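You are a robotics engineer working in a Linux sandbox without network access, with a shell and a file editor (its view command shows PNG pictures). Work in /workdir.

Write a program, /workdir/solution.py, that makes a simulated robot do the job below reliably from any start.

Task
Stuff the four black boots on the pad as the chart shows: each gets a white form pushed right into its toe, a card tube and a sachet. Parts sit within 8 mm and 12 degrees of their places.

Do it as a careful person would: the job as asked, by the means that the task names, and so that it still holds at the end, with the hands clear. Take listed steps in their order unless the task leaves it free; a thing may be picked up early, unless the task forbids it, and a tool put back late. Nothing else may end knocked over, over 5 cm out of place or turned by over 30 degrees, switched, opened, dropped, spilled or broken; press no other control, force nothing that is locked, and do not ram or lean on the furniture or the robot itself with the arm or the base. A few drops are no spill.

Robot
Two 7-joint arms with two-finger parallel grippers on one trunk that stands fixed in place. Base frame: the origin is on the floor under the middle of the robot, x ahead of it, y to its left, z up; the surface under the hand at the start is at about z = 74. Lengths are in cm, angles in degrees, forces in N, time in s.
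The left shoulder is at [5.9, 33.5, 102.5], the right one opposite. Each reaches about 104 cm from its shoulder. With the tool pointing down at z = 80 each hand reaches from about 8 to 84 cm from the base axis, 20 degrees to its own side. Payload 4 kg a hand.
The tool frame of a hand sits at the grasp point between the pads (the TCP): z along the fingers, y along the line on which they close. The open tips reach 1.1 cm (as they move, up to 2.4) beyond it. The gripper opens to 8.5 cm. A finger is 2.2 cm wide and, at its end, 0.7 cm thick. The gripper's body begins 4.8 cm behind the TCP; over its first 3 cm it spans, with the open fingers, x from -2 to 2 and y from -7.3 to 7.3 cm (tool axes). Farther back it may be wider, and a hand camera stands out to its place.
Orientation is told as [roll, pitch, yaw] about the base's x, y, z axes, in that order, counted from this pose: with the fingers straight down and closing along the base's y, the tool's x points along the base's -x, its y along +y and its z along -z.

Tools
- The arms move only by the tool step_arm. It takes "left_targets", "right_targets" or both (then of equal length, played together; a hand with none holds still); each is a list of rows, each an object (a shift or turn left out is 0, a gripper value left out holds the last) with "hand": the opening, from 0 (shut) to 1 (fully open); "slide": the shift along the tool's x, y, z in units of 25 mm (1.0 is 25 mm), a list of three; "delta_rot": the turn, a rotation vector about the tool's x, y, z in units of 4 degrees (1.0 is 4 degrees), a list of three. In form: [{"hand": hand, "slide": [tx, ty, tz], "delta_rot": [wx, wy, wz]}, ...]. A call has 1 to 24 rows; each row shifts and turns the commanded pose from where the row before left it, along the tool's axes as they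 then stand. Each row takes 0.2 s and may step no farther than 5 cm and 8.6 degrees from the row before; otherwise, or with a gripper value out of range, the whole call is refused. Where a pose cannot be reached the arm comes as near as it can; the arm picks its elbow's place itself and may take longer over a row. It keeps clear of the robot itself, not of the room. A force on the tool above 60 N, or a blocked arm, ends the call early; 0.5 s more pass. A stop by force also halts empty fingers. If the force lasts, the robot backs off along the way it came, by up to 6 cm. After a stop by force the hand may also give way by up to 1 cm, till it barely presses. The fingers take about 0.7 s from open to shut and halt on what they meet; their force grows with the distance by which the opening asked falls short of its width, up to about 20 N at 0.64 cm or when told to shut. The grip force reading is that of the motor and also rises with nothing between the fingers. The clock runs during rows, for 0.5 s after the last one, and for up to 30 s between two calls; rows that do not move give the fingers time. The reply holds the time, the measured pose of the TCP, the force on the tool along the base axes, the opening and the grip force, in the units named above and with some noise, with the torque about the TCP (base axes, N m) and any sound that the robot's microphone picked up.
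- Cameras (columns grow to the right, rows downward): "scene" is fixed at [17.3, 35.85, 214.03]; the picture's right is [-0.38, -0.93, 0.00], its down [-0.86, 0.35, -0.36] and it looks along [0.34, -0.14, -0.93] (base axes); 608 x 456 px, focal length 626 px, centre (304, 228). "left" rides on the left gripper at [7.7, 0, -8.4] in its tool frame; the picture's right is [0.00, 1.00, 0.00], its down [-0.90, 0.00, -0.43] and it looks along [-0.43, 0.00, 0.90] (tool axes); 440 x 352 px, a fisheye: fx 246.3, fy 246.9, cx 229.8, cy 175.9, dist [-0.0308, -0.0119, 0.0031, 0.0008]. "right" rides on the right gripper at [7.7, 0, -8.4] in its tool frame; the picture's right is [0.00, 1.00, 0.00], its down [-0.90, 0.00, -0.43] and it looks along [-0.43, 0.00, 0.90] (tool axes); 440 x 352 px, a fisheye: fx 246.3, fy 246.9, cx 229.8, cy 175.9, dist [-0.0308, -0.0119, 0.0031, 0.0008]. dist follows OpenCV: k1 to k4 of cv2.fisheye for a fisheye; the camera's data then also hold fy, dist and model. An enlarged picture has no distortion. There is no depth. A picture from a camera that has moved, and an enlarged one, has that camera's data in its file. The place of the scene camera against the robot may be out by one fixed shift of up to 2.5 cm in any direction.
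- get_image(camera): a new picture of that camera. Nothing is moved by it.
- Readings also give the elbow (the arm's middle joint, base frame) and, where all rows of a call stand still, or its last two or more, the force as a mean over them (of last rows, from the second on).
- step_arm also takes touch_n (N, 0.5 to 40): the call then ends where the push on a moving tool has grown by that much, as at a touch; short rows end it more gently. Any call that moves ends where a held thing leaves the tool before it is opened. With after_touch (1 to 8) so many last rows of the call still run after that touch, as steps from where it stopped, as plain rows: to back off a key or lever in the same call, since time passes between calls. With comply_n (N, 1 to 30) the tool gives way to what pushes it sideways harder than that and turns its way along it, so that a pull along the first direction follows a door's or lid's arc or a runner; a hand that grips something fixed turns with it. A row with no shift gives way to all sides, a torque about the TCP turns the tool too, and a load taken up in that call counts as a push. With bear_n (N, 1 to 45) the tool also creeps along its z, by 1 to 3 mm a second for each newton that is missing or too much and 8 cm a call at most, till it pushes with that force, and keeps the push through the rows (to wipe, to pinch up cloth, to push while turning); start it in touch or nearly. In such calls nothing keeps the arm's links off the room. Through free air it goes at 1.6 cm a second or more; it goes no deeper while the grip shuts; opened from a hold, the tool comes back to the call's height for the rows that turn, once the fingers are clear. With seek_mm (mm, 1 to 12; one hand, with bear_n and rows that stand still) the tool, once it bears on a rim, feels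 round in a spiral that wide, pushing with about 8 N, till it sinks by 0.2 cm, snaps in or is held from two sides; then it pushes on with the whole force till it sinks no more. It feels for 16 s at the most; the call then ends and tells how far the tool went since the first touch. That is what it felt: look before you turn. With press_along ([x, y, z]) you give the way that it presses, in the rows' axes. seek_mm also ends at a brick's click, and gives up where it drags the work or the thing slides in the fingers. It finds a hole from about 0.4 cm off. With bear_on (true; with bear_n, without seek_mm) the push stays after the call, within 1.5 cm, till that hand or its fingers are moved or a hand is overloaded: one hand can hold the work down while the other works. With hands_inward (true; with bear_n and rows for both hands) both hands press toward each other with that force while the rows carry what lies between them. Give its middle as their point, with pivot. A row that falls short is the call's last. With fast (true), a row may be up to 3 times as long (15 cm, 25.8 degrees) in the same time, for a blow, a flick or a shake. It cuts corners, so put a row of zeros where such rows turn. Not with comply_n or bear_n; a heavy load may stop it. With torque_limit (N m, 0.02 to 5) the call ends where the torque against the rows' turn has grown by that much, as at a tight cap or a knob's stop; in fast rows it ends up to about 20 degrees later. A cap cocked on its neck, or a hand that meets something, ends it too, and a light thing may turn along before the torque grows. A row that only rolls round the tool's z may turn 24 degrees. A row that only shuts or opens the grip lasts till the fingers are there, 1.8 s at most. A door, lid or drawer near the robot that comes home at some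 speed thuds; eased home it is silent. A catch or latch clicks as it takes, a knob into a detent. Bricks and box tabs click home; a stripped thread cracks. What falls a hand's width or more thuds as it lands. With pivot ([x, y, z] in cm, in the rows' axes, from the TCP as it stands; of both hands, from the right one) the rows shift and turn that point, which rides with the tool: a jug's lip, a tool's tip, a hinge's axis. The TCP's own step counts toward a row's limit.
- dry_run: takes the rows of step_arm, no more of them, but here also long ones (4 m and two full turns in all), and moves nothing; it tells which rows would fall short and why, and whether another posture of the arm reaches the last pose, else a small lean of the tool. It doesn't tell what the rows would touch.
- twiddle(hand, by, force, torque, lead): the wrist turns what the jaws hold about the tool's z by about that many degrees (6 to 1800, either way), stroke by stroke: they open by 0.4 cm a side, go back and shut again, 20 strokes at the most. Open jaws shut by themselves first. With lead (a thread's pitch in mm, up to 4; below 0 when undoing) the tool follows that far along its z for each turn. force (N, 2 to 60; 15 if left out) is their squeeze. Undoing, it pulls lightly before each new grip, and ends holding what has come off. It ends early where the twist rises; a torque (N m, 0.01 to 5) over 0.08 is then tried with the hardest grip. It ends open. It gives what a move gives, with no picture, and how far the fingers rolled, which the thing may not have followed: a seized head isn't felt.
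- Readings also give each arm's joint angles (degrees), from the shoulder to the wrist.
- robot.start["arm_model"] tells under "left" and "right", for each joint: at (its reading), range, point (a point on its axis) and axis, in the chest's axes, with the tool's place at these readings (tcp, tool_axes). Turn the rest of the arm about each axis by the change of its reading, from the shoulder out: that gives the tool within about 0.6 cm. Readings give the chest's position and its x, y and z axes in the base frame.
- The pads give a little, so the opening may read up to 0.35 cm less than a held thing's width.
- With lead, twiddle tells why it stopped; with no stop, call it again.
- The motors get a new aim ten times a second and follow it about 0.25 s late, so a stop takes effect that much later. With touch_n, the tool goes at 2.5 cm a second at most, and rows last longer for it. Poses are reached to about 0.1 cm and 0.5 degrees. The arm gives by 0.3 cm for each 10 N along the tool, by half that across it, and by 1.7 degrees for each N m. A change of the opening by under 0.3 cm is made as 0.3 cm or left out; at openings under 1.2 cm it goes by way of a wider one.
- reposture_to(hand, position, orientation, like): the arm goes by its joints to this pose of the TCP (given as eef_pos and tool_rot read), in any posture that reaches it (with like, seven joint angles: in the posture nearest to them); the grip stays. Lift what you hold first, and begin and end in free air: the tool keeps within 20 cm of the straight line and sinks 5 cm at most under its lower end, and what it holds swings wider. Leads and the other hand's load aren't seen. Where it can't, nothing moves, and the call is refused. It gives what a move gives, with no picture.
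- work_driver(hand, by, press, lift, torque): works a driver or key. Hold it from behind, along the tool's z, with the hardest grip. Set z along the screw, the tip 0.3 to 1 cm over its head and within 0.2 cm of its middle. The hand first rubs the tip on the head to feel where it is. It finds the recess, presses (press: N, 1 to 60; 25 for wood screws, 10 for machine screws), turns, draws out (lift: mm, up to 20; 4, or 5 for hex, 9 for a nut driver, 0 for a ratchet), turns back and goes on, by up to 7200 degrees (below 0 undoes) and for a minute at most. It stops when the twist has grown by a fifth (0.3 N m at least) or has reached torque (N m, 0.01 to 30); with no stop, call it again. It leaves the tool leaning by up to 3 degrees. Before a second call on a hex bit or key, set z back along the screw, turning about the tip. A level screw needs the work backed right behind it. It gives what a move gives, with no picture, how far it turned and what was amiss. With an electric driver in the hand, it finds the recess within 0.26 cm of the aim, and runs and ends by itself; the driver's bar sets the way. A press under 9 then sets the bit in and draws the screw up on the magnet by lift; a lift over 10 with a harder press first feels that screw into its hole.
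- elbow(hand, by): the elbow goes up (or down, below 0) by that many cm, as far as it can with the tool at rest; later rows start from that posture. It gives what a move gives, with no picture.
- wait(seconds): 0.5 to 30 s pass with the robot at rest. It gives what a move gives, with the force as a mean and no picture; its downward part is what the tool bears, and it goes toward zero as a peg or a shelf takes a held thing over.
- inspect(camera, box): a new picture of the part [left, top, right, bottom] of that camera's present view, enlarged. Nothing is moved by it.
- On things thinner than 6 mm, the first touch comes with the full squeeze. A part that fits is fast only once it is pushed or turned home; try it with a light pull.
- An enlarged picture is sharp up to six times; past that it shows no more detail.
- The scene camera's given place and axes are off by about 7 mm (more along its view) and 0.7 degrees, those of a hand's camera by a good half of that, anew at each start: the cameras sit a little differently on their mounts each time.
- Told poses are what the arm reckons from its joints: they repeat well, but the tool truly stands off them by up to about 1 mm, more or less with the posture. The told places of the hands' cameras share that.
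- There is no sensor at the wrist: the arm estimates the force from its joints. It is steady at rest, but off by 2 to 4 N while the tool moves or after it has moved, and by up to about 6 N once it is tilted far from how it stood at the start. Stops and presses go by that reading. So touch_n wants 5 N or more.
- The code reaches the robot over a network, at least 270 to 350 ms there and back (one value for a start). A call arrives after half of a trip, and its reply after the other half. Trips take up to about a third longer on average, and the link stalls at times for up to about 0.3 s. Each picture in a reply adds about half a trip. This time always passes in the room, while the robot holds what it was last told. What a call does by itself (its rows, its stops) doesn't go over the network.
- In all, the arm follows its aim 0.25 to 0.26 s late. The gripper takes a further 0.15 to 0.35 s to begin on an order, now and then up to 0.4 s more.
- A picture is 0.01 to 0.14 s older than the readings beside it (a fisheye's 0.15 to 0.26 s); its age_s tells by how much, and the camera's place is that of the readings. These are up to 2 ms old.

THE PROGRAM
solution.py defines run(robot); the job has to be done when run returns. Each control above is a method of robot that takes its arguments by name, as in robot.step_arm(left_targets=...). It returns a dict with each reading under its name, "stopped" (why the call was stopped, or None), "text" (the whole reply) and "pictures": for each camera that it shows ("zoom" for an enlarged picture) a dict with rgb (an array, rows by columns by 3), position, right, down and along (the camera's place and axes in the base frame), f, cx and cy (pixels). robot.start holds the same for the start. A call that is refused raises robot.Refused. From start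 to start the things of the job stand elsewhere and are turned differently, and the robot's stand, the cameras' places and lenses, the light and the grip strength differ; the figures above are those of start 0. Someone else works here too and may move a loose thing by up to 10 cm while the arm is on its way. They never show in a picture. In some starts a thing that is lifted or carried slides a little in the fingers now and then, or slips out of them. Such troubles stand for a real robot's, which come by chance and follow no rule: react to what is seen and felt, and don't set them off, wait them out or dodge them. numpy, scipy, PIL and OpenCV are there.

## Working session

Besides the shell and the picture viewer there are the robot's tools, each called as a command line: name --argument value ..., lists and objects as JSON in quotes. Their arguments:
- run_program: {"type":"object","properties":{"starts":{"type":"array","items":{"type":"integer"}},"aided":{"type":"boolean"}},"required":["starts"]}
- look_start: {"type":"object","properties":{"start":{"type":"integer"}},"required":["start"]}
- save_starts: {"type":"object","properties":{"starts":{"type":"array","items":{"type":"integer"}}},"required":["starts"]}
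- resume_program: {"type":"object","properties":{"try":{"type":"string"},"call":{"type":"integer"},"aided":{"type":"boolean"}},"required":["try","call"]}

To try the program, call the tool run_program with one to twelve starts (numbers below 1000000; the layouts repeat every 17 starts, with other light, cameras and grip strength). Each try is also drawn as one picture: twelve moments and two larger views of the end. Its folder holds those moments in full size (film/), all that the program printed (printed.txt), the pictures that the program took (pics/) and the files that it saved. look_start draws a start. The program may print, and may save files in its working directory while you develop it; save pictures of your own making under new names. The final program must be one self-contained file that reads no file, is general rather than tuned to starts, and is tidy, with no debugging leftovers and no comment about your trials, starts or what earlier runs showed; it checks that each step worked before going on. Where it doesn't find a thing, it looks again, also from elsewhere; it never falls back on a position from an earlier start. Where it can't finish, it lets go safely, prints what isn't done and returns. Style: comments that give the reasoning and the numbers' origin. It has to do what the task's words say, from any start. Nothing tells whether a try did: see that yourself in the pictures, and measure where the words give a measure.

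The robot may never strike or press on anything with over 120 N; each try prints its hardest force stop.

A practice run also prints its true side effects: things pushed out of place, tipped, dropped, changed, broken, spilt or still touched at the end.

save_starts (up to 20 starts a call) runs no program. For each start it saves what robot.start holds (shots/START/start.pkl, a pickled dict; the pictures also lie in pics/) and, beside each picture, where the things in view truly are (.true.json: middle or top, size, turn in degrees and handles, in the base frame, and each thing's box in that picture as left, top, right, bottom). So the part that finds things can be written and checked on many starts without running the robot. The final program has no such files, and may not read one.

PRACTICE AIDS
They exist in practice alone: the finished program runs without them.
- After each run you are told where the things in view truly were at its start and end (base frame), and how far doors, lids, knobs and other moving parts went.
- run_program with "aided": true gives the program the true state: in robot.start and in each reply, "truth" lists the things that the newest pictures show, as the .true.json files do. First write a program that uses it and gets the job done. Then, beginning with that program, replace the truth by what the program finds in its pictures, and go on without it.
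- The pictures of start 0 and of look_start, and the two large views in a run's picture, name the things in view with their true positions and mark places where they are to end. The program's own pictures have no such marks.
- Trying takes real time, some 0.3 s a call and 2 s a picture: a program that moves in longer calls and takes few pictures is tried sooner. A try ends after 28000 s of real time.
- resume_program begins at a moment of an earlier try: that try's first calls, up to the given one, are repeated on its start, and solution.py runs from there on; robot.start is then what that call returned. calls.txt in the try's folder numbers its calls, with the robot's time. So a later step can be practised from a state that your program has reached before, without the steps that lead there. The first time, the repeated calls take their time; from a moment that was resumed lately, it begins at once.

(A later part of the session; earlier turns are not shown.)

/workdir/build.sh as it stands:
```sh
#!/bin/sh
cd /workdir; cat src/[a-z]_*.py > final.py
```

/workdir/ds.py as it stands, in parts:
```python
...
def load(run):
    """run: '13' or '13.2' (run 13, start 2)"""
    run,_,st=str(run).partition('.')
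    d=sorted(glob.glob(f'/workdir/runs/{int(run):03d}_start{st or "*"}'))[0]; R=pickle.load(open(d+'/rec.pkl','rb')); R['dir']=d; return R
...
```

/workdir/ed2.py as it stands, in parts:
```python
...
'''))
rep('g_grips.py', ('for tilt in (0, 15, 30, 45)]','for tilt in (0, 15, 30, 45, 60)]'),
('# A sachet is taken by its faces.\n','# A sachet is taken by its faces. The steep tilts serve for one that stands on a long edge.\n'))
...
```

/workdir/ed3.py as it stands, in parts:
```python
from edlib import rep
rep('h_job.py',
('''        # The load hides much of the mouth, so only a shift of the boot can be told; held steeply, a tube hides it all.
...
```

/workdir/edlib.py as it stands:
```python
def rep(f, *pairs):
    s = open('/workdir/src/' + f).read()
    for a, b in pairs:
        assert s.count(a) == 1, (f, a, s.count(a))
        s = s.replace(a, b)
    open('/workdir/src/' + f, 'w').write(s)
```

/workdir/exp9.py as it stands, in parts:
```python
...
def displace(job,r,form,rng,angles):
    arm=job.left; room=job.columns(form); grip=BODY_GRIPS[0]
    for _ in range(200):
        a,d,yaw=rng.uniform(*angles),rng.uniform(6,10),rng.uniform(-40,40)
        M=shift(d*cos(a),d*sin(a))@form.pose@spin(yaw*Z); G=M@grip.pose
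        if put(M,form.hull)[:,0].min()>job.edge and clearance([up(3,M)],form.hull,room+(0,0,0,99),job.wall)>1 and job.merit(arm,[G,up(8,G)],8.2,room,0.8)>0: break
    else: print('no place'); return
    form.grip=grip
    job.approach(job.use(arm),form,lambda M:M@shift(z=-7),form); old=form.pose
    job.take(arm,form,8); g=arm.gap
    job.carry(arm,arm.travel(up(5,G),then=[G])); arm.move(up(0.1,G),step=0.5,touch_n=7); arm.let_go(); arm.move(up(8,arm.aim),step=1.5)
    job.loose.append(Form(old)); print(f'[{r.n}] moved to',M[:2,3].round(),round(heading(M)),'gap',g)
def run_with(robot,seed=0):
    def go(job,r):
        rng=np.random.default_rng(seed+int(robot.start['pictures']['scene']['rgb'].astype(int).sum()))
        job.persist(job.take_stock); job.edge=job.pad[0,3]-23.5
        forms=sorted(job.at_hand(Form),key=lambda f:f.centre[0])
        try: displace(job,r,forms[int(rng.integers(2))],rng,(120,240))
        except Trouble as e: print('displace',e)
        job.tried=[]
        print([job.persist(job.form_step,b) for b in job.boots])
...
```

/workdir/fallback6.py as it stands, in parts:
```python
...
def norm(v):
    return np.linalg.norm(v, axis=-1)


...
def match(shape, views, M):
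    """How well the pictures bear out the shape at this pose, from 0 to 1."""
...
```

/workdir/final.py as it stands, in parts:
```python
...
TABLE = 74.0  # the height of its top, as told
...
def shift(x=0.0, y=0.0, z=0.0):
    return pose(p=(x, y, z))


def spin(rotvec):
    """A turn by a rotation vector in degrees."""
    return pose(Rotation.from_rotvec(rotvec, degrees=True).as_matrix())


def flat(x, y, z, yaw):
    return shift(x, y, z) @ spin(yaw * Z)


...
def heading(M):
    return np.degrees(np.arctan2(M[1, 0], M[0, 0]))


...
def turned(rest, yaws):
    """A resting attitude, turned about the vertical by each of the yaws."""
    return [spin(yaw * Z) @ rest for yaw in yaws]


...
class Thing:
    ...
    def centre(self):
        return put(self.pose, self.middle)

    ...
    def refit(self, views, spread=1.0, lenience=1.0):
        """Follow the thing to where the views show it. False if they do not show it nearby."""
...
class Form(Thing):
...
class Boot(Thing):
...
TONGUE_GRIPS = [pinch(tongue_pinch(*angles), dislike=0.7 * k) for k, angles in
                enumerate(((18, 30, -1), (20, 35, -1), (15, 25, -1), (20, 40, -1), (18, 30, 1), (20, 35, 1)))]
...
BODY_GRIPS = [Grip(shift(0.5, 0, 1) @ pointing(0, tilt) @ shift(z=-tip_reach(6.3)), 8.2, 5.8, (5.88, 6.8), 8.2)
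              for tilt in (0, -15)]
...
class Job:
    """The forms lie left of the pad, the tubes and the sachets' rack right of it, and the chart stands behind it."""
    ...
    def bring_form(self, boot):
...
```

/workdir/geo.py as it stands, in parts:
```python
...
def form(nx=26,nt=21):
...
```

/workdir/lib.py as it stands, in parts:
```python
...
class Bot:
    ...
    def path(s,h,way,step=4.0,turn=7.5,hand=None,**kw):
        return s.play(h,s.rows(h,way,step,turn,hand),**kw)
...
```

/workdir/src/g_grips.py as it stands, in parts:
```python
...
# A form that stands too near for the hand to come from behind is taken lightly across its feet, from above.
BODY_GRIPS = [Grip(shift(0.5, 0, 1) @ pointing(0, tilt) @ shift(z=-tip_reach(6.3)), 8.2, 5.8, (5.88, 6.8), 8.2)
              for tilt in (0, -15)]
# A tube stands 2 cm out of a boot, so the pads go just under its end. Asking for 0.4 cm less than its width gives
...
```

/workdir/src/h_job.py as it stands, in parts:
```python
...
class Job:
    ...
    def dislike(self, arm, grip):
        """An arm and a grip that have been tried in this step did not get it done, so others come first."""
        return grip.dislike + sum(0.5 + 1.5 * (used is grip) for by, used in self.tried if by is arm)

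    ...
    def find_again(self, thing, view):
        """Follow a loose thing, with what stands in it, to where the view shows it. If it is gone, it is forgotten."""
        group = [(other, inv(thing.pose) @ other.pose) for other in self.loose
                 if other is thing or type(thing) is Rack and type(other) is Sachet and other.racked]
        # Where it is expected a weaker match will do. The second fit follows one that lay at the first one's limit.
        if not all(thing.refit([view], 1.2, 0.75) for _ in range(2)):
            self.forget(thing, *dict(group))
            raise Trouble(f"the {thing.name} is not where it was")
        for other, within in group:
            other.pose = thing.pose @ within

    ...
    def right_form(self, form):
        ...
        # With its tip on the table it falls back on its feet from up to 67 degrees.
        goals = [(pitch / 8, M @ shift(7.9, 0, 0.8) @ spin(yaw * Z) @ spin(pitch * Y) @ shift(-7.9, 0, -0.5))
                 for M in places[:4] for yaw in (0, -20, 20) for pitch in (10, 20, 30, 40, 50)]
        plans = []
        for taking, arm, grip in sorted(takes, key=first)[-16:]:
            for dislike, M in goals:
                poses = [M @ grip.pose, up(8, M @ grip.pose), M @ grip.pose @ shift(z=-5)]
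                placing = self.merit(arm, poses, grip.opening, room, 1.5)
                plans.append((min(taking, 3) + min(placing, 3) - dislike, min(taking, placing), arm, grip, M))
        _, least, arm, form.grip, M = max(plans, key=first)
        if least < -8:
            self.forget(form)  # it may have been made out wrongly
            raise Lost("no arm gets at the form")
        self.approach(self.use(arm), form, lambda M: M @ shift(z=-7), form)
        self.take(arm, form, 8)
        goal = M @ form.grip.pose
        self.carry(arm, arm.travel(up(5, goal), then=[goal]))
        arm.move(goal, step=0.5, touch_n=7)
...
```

```bash
cd /workdir && cat > t97.py <<'EOF'
import pickle,json,glob,numpy as np,sys
from final import *
import final as F
class R: 
    Refused=RuntimeError
s=int(sys.argv[1]); r=R(); r.start=pickle.load(open(f'shots/{s}/start.pkl','rb'))
import ds; T=ds.load(f'81.{s}')['start']['truth']
job=Job(r); job.boots=[Boot(flat(*t['centre'][:2],0,t['yaw'])) for t in T if 'black boot' in t['name']]
p=[t for t in T if 'pad' in t['name']][0]; job.pad=flat(*p['centre'][:2],0,p['yaw']+90); job.wall=job.pad[0,3]+44
forms=[Form(flat(*t['centre'][:2],TABLE,t['yaw'])) for t in T if 'form' in t['name']]
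class Stop(Exception): pass
def approach(arm,thing,*a):
    g=thing.grip; kind='T' if any(g is x for x in TONGUE_GRIPS) else 'B' if any(g is x for x in BODY_GRIPS) else 'W'
    raise Stop(kind+arm.side[0])
job.approach=approach; job.use=lambda arm: arm
M0=forms[0].pose
for dx,dy in ((0,0),(-4,0),(-4,-3),(0,-2.5),(-5,5)):
    row=[]
    for yaw in (-40,-20,0,15,30,45,90,180):
        f=Form(shift(dx,dy)@M0@spin(yaw*Z)); job.loose=[f]
        try: job.bring_form(job.boots[3])
        except (Stop,Trouble) as e: row.append(str(e)[:6])
    print(M0[:2,3]+(dx,dy),row)
EOF
timeout 500 python t97.py 12 & timeout 500 python t97.py 14 > t97b.log; wait; cat t97b.log
```

```text
[37.4 42.6] ['Tl', 'Tl', 'Tl', 'Wr', 'Wr', 'Wr', 'Bl', 'Bl']
[33.4 42.6] ['Tl', 'Tl', 'Tl', 'Wr', 'Wr', 'Wr', 'Bl', 'Bl']
[33.4 39.6] ['Tl', 'Tl', 'Tl', 'Wr', 'Wr', 'Wr', 'Bl', 'Wl']
[37.4 40.1] ['Tl', 'Tl', 'Tl', 'Wr', 'Wr', 'Bl', 'Bl', 'no arm']
[32.4 47.6] ['Tl', 'Tl', 'Tl', 'Tl', 'Wr', 'Wr', 'Bl', 'Tl']
[35.7 57.8] ['Tl', 'Tl', 'Tl', 'Tl', 'Tl', 'Bl', 'Bl', 'Bl']
[31.7 57.8] ['Tl', 'Tl', 'Tl', 'Tl', 'Tl', 'Wr', 'Bl', 'Bl']
[31.7 54.8] ['Tl', 'Tl', 'Tl', 'Tl', 'Tl', 'Wr', 'Bl', 'Bl']
[35.7 55.3] ['Tl', 'Tl', 'Tl', 'Tl', 'Tl', 'Bl', 'Bl', 'Bl']
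[30.7 62.8] ['Wl', 'Tl', 'Tl', 'Tl', 'Tl', 'Tl', 'Bl', 'Tl']
```

```bash
cd /workdir && python - <<'EOF'
from edlib import rep
rep('g_grips.py',("8.2, 5.8, (5.88, 6.8), 8.2)\n","8.2, 5.8, (5.88, 6.8), 8.2, -2)\n"))
rep('h_job.py',('''                plans.append((min(taking, 3) + min(placing, 3) - dislike, min(taking, placing), arm, grip, M))
''','''                worth = min(taking, 3) + min(placing, 3) - dislike - self.dislike(arm, grip) / 2
                plans.append((worth, min(taking, placing), arm, grip, M))
'''))
EOF
./build.sh; awk 'length>120' final.py; sed -i 's/for dx,dy in ((0,0),(-4,0),(-4,-3),(0,-2.5),(-5,5))/for dx,dy in ((0,0),(-4,-3))/; s/(-40,-20,0,15,30,45,90,180)/(15,30,45,180)/' t97.py; timeout 200 python t97.py 12
python - <<'EOF'
s=open('/workdir/exp9.py').read()
s=s.replace("a,d,yaw=rng.uniform(*angles),rng.uniform(6,10),rng.uniform(-40,40)","a,d,yaw=rng.uniform(*angles),rng.uniform(2,7),rng.uniform(35,70)-heading(form.pose)")
s=s.replace("forms[int(rng.integers(2))],rng,(120,240)","min(forms[:2],key=lambda f:f.centre[1]),rng,(0,360)").replace("job.wall)>1 and","job.wall)>0.5 and")
open('/workdir/exp9.py','w').write(s)
EOF
cat > solution.py <<'EOF'
import sys; sys.path.insert(0,'/workdir')
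import exp9
def run(robot): exp9.run_with(robot)
EOF
```

```text
[37.4 42.6] ['Bl', 'Bl', 'Bl', 'Bl']
[33.4 39.6] ['Wr', 'Wr', 'Bl', 'Wl']
```

run_program --starts '[12,14,10,3]' --aided true

```text
start 12: the program ran to its end; ended at 645 s after 269 calls; force stops 0; side effects: none; picture: runs/082_start12/film.png
truly, at the start (base frame, cm): marked boot pad middle [46.1, 12.3, 74.2], turned -90.0 degrees; left black boot middle [46.0, 30.5, 84.2], turned 0.0 degrees; right black boot middle [46.0, 19.3, 84.2], turned 0.0 degrees; left black boot middle [46.0, 5.3, 84.2], turned 0.0 degrees; right black boot middle [46.1, -5.9, 84.2], turned 0.0 degrees; white shoe form middle [37.4, 42.6, 78.9], turned 1.0 degrees; card tube middle [58.8, -21.5, 82.0], turned -115.0 degrees; silica gel sachet middle [35.0, -19.7, 77.1], turned -99.0 degrees; white shoe form middle [35.8, 54.9, 78.9], turned -16.0 degrees; card tube middle [48.9, -27.8, 82.0], turned -29.0 degrees; silica gel sachet middle [33.8, -26.8, 77.1], turned -99.0 degrees; white shoe form middle [55.4, 43.0, 78.9], turned 3.0 degrees; card tube middle [74.2, -15.1, 82.0], turned 80.0 degrees; silica gel sachet middle [39.9, -20.5, 77.1], turned -99.0 degrees; white shoe form middle [60.1, 55.6, 78.9], turned -8.0 degrees; card tube middle [55.2, -37.5, 82.0], turned -30.0 degrees
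truly, at the end (base frame, cm): marked boot pad middle [46.1, 12.3, 74.2], turned -90.0 degrees; left black boot middle [46.0, 30.5, 84.2], turned 0.0 degrees; right black boot middle [46.0, 19.3, 84.2], turned 0.0 degrees; left black boot middle [46.1, 5.3, 84.2], turned 0.0 degrees; right black boot middle [46.1, -5.6, 84.2], turned -2.0 degrees; white shoe form middle [50.2, -5.6, 81.4], turned 0.0 degrees; card tube middle [58.8, -21.5, 82.0], turned -115.0 degrees; silica gel sachet middle [35.0, -19.7, 77.1], turned -99.0 degrees; white shoe form middle [49.9, 30.5, 81.4], turned -1.0 degrees; card tube middle [48.9, -27.8, 82.0], turned -29.0 degrees; silica gel sachet middle [33.8, -26.8, 77.1], turned -99.0 degrees; white shoe form middle [50.0, 19.4, 81.4], turned 1.0 degrees; card tube middle [74.2, -15.1, 82.0], turned 80.0 degrees; silica gel sachet middle [39.9, -20.5, 77.1], turned -99.0 degrees; white shoe form middle [49.9, 5.2, 81.4], turned 1.0 degrees; card tube middle [55.2, -37.5, 82.0], turned -30.0 degrees
[83] moved to [31. 40.] 54 gap 6.21
[188] Trouble: the form is not between the fingers.
[True, True, True, True]
cpu 89 calls 269 t 643.2

start 14: the program ran to its end; ended at 635 s after 265 calls; force stops 0; side effects: none; picture: runs/082_start14/film.png
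truly, at the start (base frame, cm): marked boot pad middle [48.7, 27.0, 74.2], turned -90.0 degrees; left black boot middle [48.6, 45.2, 84.2], turned 0.0 degrees; right black boot middle [48.6, 34.1, 84.2], turned 0.0 degrees; left black boot middle [48.7, 20.0, 84.2], turned 0.0 degrees; right black boot middle [48.7, 8.9, 84.2], turned 0.0 degrees; white shoe form middle [35.7, 57.8, 78.9], turned 0.0 degrees; card tube middle [51.5, -6.6, 82.0], turned -69.0 degrees; silica gel sachet middle [34.6, -4.1, 77.1], turned -95.0 degrees; white shoe form middle [35.9, 72.5, 78.9], turned 1.0 degrees; card tube middle [48.0, -21.8, 82.0], turned -1.0 degrees; silica gel sachet middle [34.0, -11.3, 77.1], turned -95.0 degrees; white shoe form middle [56.3, 58.3, 78.9], turned -4.0 degrees; card tube middle [78.4, 1.9, 82.0], turned 159.0 degrees; silica gel sachet middle [39.6, -4.5, 77.1], turned -95.0 degrees; white shoe form middle [62.2, 70.7, 78.9], turned 9.0 degrees; card tube middle [65.3, -4.3, 82.0], turned -170.0 degrees
truly, at the end (base frame, cm): marked boot pad middle [48.8, 27.0, 74.2], turned -90.0 degrees; left black boot middle [48.6, 45.2, 84.2], turned 0.0 degrees; right black boot middle [48.7, 34.2, 84.2], turned -1.0 degrees; left black boot middle [48.7, 20.0, 84.2], turned 0.0 degrees; right black boot middle [48.8, 8.9, 84.2], turned 0.0 degrees; white shoe form middle [52.5, 8.7, 81.4], turned 1.0 degrees; card tube middle [51.5, -6.6, 82.0], turned -69.0 degrees; silica gel sachet middle [34.6, -4.1, 77.1], turned -95.0 degrees; card tube middle [48.0, -21.8, 82.0], turned -1.0 degrees; silica gel sachet middle [34.0, -11.3, 77.1], turned -95.0 degrees; card tube middle [78.4, 1.9, 82.0], turned 159.0 degrees; silica gel sachet middle [39.6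, -4.5, 77.1], turned -95.0 degrees; white shoe form middle [52.6, 20.1, 81.4], turned 0.0 degrees; card tube middle [65.3, -4.3, 82.0], turned -170.0 degrees; silica gel sachet middle [39.0, -11.7, 77.1], turned -95.0 degrees; sachet holder middle [36.8, -7.9, 75.1], turned -95.0 degrees
[81] moved to [38. 56.] 43 gap 6.08
[122] Trouble: the form is not between the fingers.
[True, True, True, True]
cpu 111 calls 265 t 633.1

start 10: the program ran to its end; ended at 626 s after 262 calls; force stops 0; side effects: none; picture: runs/082_start10/film.png
truly, at the start (base frame, cm): marked boot pad middle [47.2, 26.5, 74.2], turned -90.0 degrees; left black boot middle [47.1, 44.7, 84.2], turned 0.0 degrees; right black boot middle [47.1, 33.5, 84.2], turned 0.0 degrees; left black boot middle [47.1, 19.5, 84.2], turned 0.0 degrees; right black boot middle [47.1, 8.3, 84.2], turned 0.0 degrees; white shoe form middle [36.6, 58.4, 78.9], turned 1.0 degrees; card tube middle [48.9, -6.9, 82.0], turned 105.0 degrees; silica gel sachet middle [35.0, -9.9, 77.1], turned -100.0 degrees; white shoe form middle [37.5, 69.4, 78.9], turned 4.0 degrees; card tube middle [46.7, -27.0, 82.0], turned 95.0 degrees; silica gel sachet middle [33.8, -17.0, 77.1], turned -100.0 degrees; white shoe form middle [57.8, 58.8, 78.9], turned -3.0 degrees; card tube middle [66.5, -4.1, 82.0], turned 151.0 degrees; silica gel sachet middle [39.9, -10.8, 77.1], turned -100.0 degrees; white shoe form middle [57.0, 70.0, 78.9], turned -18.0 degrees; card tube middle [56.9, -16.2, 82.0], turned 41.0 degrees
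truly, at the end (base frame, cm): marked boot pad middle [47.2, 26.5, 74.2], turned -90.0 degrees; left black boot middle [47.2, 44.7, 84.2], turned 0.0 degrees; right black boot middle [47.2, 33.5, 84.2], turned 0.0 degrees; left black boot middle [47.1, 19.5, 84.2], turned 0.0 degrees; right black boot middle [47.1, 8.3, 84.2], turned 0.0 degrees; white shoe form middle [51.1, 8.3, 81.4], turned 2.0 degrees; card tube middle [48.9, -6.9, 82.0], turned 105.0 degrees; silica gel sachet middle [35.0, -9.9, 77.1], turned -100.0 degrees; white shoe form middle [51.2, 44.6, 81.4], turned -2.0 degrees; card tube middle [46.7, -27.0, 82.0], turned 95.0 degrees; silica gel sachet middle [33.8, -17.0, 77.1], turned -100.0 degrees; white shoe form middle [51.1, 33.5, 81.4], turned 1.0 degrees; card tube middle [66.5, -4.1, 82.0], turned 151.0 degrees; silica gel sachet middle [39.9, -10.8, 77.1], turned -100.0 degrees; white shoe form middle [51.0, 19.5, 81.4], turned 0.0 degrees; card tube middle [56.9, -16.2, 82.0], turned 41.0 degrees
[80] moved to [35. 56.] 49 gap 6.12
[87] Trouble: the form is not where it was.
[True, True, True, True]
cpu 120 calls 262 t 624.6

start 3: the program ran to its end; ended at 614 s after 260 calls; force stops 0; side effects: none; picture: runs/082_start3/film.png
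truly, at the start (base frame, cm): marked boot pad middle [49.9, 15.7, 74.2], turned -88.0 degrees; left black boot middle [49.3, 33.8, 84.2], turned 2.0 degrees; right black boot middle [49.6, 22.7, 84.2], turned 2.0 degrees; left black boot middle [50.0, 8.6, 84.2], turned 2.0 degrees; right black boot middle [50.3, -2.5, 84.2], turned 2.0 degrees; white shoe form middle [42.0, 47.6, 78.9], turned 7.0 degrees; card tube middle [54.2, -16.6, 82.0], turned -111.0 degrees; silica gel sachet middle [39.4, -17.9, 77.1], turned -102.0 degrees; white shoe form middle [42.4, 62.3, 78.9], turned -1.0 degrees; card tube middle [63.4, -31.1, 82.0], turned -89.0 degrees; silica gel sachet middle [38.0, -25.0, 77.1], turned -102.0 degrees; white shoe form middle [65.0, 47.4, 78.9], turned -2.0 degrees; card tube middle [71.7, -10.7, 82.0], turned 166.0 degrees; silica gel sachet middle [44.3, -18.9, 77.1], turned -102.0 degrees; white shoe form middle [68.8, 60.9, 78.9], turned 4.0 degrees; card tube middle [73.7, -20.0, 82.0], turned 107.0 degrees
truly, at the end (base frame, cm): marked boot pad middle [49.9, 15.7, 74.2], turned -88.0 degrees; left black boot middle [49.3, 33.8, 84.2], turned 2.0 degrees; right black boot middle [49.7, 22.7, 84.2], turned 2.0 degrees; left black boot middle [50.0, 8.7, 84.2], turned 2.0 degrees; right black boot middle [50.4, -2.5, 84.2], turned 1.0 degrees; white shoe form middle [54.2, -2.4, 81.4], turned 3.0 degrees; card tube middle [54.2, -16.6, 82.0], turned -111.0 degrees; silica gel sachet middle [39.4, -17.9, 77.1], turned -102.0 degrees; white shoe form middle [53.2, 34.0, 81.4], turned 1.0 degrees; card tube middle [63.4, -31.1, 82.0], turned -89.0 degrees; silica gel sachet middle [38.0, -25.0, 77.1], turned -102.0 degrees; white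 shoe form middle [53.6, 22.8, 81.4], turned 2.0 degrees; card tube middle [71.7, -10.7, 82.0], turned 166.0 degrees; silica gel sachet middle [44.3, -18.9, 77.1], turned -102.0 degrees; white shoe form middle [53.9, 8.7, 81.4], turned 2.0 degrees; card tube middle [73.7, -20.0, 82.0], turned 107.0 degrees
[81] moved to [44. 50.] 67 gap 6.11
[181] Trouble: the form is not where it was.
[True, True, True, True]
cpu 94 calls 260 t 612.9
```

```bash
cd /workdir && cp fallback6.py solution.py; grep -E "^\[(18[3-9]|19[0-9])\]" runs/082_start12/log.txt | cut -c1-160 | head -8; grep -E "^\[(11[6-9]|12[0-3])\]" runs/082_start14/log.txt | cut -c1-160 | head; grep -h took runs/082_start*/log.txt | awk '{print $4,$6,$8}' | tr '\n' ';'; echo; cat > t98.py <<'EOF'
import glob,re,pickle,numpy as np
good=[];bad=[]
for d in sorted(glob.glob('runs/0[5-9]*')):
    try: L=open(d+'/log.txt').read().split('\n')
    except: continue
    if int(d.split('/')[1][:3])<56: continue
    # refits not followed by a rummage or stock line at the same call
    by={}
    for l in L:
        m=re.match(r'\[(\d+)\] (.*)',l)
        if m: by.setdefault(int(m[1]),[]).append(m[2])
    for n,ls in by.items():
        if any(x.startswith(('rummage','stock')) for x in ls): continue
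        R=[x for x in ls if x.startswith('refit form')]
        if not 0<len(R)<=2: continue
        m=re.match(r'refit form (\S+) \[(.*?)\] (\S+) err \[(.*?)\] yaw (\S+) tilt (\d+)',R[-1])
        if not m: continue
        e=np.linalg.norm([float(x) for x in m[4].split()]); dy=abs((float(m[3])-float(m[5])+180)%360-180); t=int(m[6])
        (good if e<0.7 and (dy<6 or t>10) else bad).append((float(m[1]),t,d[5:],n,round(e,1),round(dy)))
G=[g for g in good if g[1]<10]
print(len(G),[g[0] for g in sorted(G)[:25]]); print(sorted(G)[:4]); print('fallen',sorted(g[0] for g in good if g[1]>=10)); print('bad',[(b[0],b[1],b[4],b[5]) for b in sorted(bad)[-22:]])
EOF
python t98.py
```

```text
[185] refit form 0.30 [35.52 41.51 77.  ] -5.1 err [4.22 1.21] yaw 53.0 tilt 5
[185] refit form 0.30 [35.59 41.57 77.  ] -5.6 err [4.29 1.27] yaw 53.0 tilt 5
[188] PRINT Trouble: the form is not between the fingers.
[119] refit form 0.45 [37.48 58.11 77.  ] 15.3 err [-0.42  2.01] yaw 43.0 tilt 5
[119] refit form 0.45 [37.41 58.05 77.  ] 16.3 err [-0.49  1.95] yaw 43.0 tilt 5
[122] PRINT Trouble: the form is not between the fingers.
left 6.12 0;left 0.68 65;left 0.68 61;left 0.68 61;left 6.12 0;left 0.68 56;left 6.21 0;left 0.69 61;left 0.69 56;left 0.69 56;left 6.12 15;left 0.69 65;left 6.08 0;left 0.68 61;left 0.68 65;left 0.65 56;left 6.2 0;left 0.68 60;left 6.11 0;left 0.68 61;left 0.68 61;left 0.68 60;left 6.08 0;left 0.68 61;
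122 [0.33, 0.36, 0.38, 0.39, 0.4, 0.41, 0.43, 0.43, 0.44, 0.45, 0.45, 0.45, 0.47, 0.49, 0.5, 0.5, 0.51, 0.51, 0.51, 0.52, 0.52, 0.52, 0.53, 0.53, 0.53]
[(0.33, 3, '081_start3', 72, np.float64(0.1), 1), (0.36, 3, '082_start3', 71, np.float64(0.1), 0), (0.38, 3, '082_start12', 73, np.float64(0.2), 0), (0.39, 3, '082_start14', 71, np.float64(0.1), 0)]
fallen []
bad [(0.12, 3, np.float64(6.9), 11), (0.13, 3, np.float64(9.2), 33), (0.13, 3, np.float64(6.8), 3), (0.14, 3, np.float64(6.9), 6), (0.15, 3, np.float64(10.0), 14), (0.15, 3, np.float64(6.9), 5), (0.15, 3, np.float64(7.8), 21), (0.16, 3, np.float64(7.8), 21), (0.16, 3, np.float64(7.5), 7), (0.16, 5, np.float64(6.9), 3), (0.2, 3, np.float64(4.4), 20), (0.22, 3, np.float64(6.9), 6), (0.23, 3, np.float64(4.2), 21), (0.23, 3, np.float64(3.1), 61), (0.24, 3, np.float64(4.1), 12), (0.25, 3, np.float64(2.9), 50), (0.26, 3, np.float64(6.8), 6), (0.3, 5, np.float64(4.5), 59), (0.31, 3, np.float64(8.6), 10), (0.33, 3, np.float64(2.1), 6), (0.34, 3, np.float64(5.7), 6), (0.45, 5, np.float64(2.0), 27)]
```

```bash
cd /workdir && python - <<'EOF'
from edlib import rep
rep('h_job.py',('''        # Where it is expected a weaker match will do. The second fit follows one that lay at the first one's limit.
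        if not all(thing.refit([view], 1.2, 0.75) for _ in range(2)):
''','''        expected = thing.centre
        seen = all(thing.refit([view], 1.2, 0.75) for _ in range(2))  # the second fit goes on from the first's limit
        # A weak match will do where it is expected. Elsewhere it may be a part of a thing that has been turned.
        doubt = thing.upright and norm(thing.centre - expected) > 1 and thing.score < 1.35 * thing.sure
        if doubt or not seen:
'''))
EOF
./build.sh; awk 'length>120' final.py; python -m pyflakes final.py 2>/dev/null; python -c "import final"; diff fallback6.py final.py; cp final.py solution.py; cp final.py fallback7_candidate.py
```

```text
1062c1062
<         """How far the sachet's top is from the tube's axis, as a vector, if it leans by over 8 degrees; else None.
---
>         """How far the sachet's top is from the tube's axis, as a vector; None under 6 mm, which makes 7 degrees.
1064c1064,1065
<         Its top seam is then a sharp step from light to dark (22 or more; the print gives 16), well off the axis.
---
>         Its top seam is a step from light to dark, of over a third of the insole's tone. Each tone has to hold for
>         1.5 mm, which the lines of the insole's print do not.
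1066,1074c1067,1074
<         along, across = np.meshgrid(np.linspace(-1.6, 1.6, 31), np.linspace(-1.8, 1.8, 73))
<         seams = []
<         for M in (self.tube.pose @ spin(yaw * Z) for yaw in range(0, 360, 4)):
<             tone = zoom.sample(zoom.project(put(M, np.stack([along, across, 5 + 0 * along], -1))))
<             tone = gaussian_filter(tone.mean(-1), (0.6, 1))
<             step = np.percentile(tone[:-4] - tone[4:], 40, axis=1)
<             seams.append((step.max(), across[step.argmax() + 2, 0], M[:3, 1]))
<         step, aside, way = max(seams, key=first)
<         return aside * way if step > 19 and aside > 0.78 else None  # 0.78 over its height of 5.2 is 8.5 degrees
---
>         along, across = np.meshgrid(np.linspace(-1.6, 1.6, 31), np.arange(0.45, 1.81, 0.05))
>         ways = [self.tube.pose @ spin(yaw * Z) for yaw in range(0, 360, 4)]
>         strips = np.array([put(M, np.stack([along, across, 5 + 0 * along], -1)) for M in ways])
>         tone = gaussian_filter(zoom.sample(zoom.project(strips)).mean(-1), (0, 0.6, 1))
>         bands = np.stack([tone[:, :-2], tone[:, 1:-1], tone[:, 2:]])
>         steps = np.percentile(bands.min(0)[:, :-6] - bands.mean(0)[:, 6:], 15, axis=2) / np.percentile(tone, 20)
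>         way, row = np.unravel_index(steps.argmax(), steps.shape)
>         return across[row + 4, 0] * ways[way][:3, 1] if steps.max() > 0.32 else None
1077,1079c1077,1082
< def spot(kind, views, middle, extent, groups=None):
<     """The things of a kind that the views show within the extent round the middle, the surest first."""
<     things = []
---
> def spot(kind, views, middle, extent, groups=None, known=()):
>     """The things of a kind that the views show within the extent round the middle, the surest first.
> 
>     Those known at its rim are tried too, or a poor match of them just inside would take their place.
>     """
>     guesses = [old.pose for old in known if (abs(old.centre[:2] - middle[:2]) < np.add(extent, kind.apart)).all()]
1081,1086c1084,1091
<         for score, M in search(kind.shape, views, attitudes, middle, extent, 0.9, kind.colour):
<             thing = kind(M)
<             showing = [view for view in views if view.shows(view.project(thing.centre))]
<             showing.sort(key=lambda view: -unit(view.eye - thing.centre)[2])
<             if score > kind.hint and showing and thing.confirm(showing) and thing.centre[2] > TABLE:
<                 things.append(thing)
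---
>         finds = search(kind.shape, views, attitudes, middle, extent, 0.9, kind.colour)
>         guesses += [M for score, M in finds if score > kind.hint]
>     things = []
>     for thing in map(kind, guesses):
>         showing = [view for view in views if view.shows(view.project(thing.centre))]
>         showing.sort(key=lambda view: -unit(view.eye - thing.centre)[2])
>         if showing and thing.confirm(showing) and thing.centre[2] > TABLE:
>             things.append(thing)
1171a1177,1179
> # A form that stands too near for the hand to come from behind is taken lightly across its feet, from above.
> BODY_GRIPS = [Grip(shift(0.5, 0, 1) @ pointing(0, tilt) @ shift(z=-tip_reach(6.3)), 8.2, 5.8, (5.88, 6.8), 8.2, -2)
>               for tilt in (0, -15)]
1342,1343c1350,1351
<         found = spot_tubes(views, place) if kind is Tube else spot(kind, views, place, (16, 16), kind.fallen)
<         found = list(filter(self.is_loose, found))
---
>         found = list(filter(self.is_loose, spot_tubes(views, place) if kind is Tube else
>                             spot(kind, views, place, (16, 16), kind.fallen, self.at_hand(kind))))
1360c1368,1369
<         borne = put(find.pose, find.hull)[:, 2].min() < TABLE + 1.5 or near(self.at_hand(Rack), 10)
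---
>         foot = put(find.pose, find.hull)[:, 2].min() - TABLE
>         borne = foot > -1.2 and (foot < 1.5 or near(self.at_hand(Rack), 10))  # neither sunk in the table nor hovering
1424,1425c1433,1437
<         # Where it is expected a weaker match will do. The second fit follows one that lay at the first one's limit.
<         if not all(thing.refit([view], 1.2, 0.75) for _ in range(2)):
---
>         expected = thing.centre
>         seen = all(thing.refit([view], 1.2, 0.75) for _ in range(2))  # the second fit goes on from the first's limit
>         # A weak match will do where it is expected. Elsewhere it may be a part of a thing that has been turned.
>         doubt = thing.upright and norm(thing.centre - expected) > 1 and thing.score < 1.35 * thing.sure
>         if doubt or not seen:
1581c1593
<         """Take a form that has fallen over, or lies awkwardly, by its rear edge and set it on its feet, nose first."""
---
>         """Take a form that has fallen over, or stands awkwardly, and set it on its feet in the open, nose first."""
1583c1595
<         for arm, grip in itertools.product(self.arms, WALL_GRIPS):
---
>         for arm, grip in itertools.product(self.arms, WALL_GRIPS + BODY_GRIPS if form.upright else WALL_GRIPS):
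1597,1598c1609,1611
<                 placing = self.merit(arm, poses, 3.2, room, 1.5)
<                 plans.append((min(taking, 3) + min(placing, 3) - dislike, min(taking, placing), arm, grip, M))
---
>                 placing = self.merit(arm, poses, grip.opening, room, 1.5)
>                 worth = min(taking, 3) + min(placing, 3) - dislike - self.dislike(arm, grip) / 2
>                 plans.append((worth, min(taking, placing), arm, grip, M))
1608c1621
<         arm.let_go(3.2)
---
>         arm.let_go(form.grip.opening)
1720c1733
<             self.right_sachet(boot, unit(aside))
---
>             self.right_sachet(boot, aside)
1731a1745,1748
>         stroke = [(0, 0.15), (0.95, 2.8), (1.15, 0.15), (0.4, 0.15), (-0.15, 2.8), (-0.2, 0.15)]  # ahead and up
>         if boot.nudges and norm(aside) > 1.2:  # it may be wedged from wall to wall, and would slide out under that
>             stroke = [(0, 0.1), (0.4, 1.4), (0.3, 0.1), (0.8, 1.4), (0.7, 0.1), (1.2, 1.4), (1.1, 0.1),
>                       (0.5, 0.1), (0.1, 1.4), (0.2, 0.1), (-0.3, 1.4), (-0.2, 0.1)]
1733,1736c1750,1752
<         ahead = np.cross(aside, Z) * np.sign(np.cross(aside, Z) @ boot.pose[:3, 0])
<         corners = [0.15 * Z, 0.95 * ahead + 2.8 * Z, 1.15 * ahead + 0.15 * Z, 0.4 * ahead + 0.15 * Z,
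<                    -0.15 * ahead + 2.8 * Z, -0.2 * ahead + 0.15 * Z]
<         self.shift_tube(boot, np.vstack([np.linspace(a, b, 10) for a, b in zip(corners, corners[1:])]))
---
>         width = unit(np.cross(aside, Z))
>         corners = np.array(stroke) @ (width * np.sign(width @ boot.pose[:3, 0]), Z)
>         self.shift_tube(boot, np.vstack([np.linspace(a, b, 60 // len(stroke)) for a, b in zip(corners, corners[1:])]))
```

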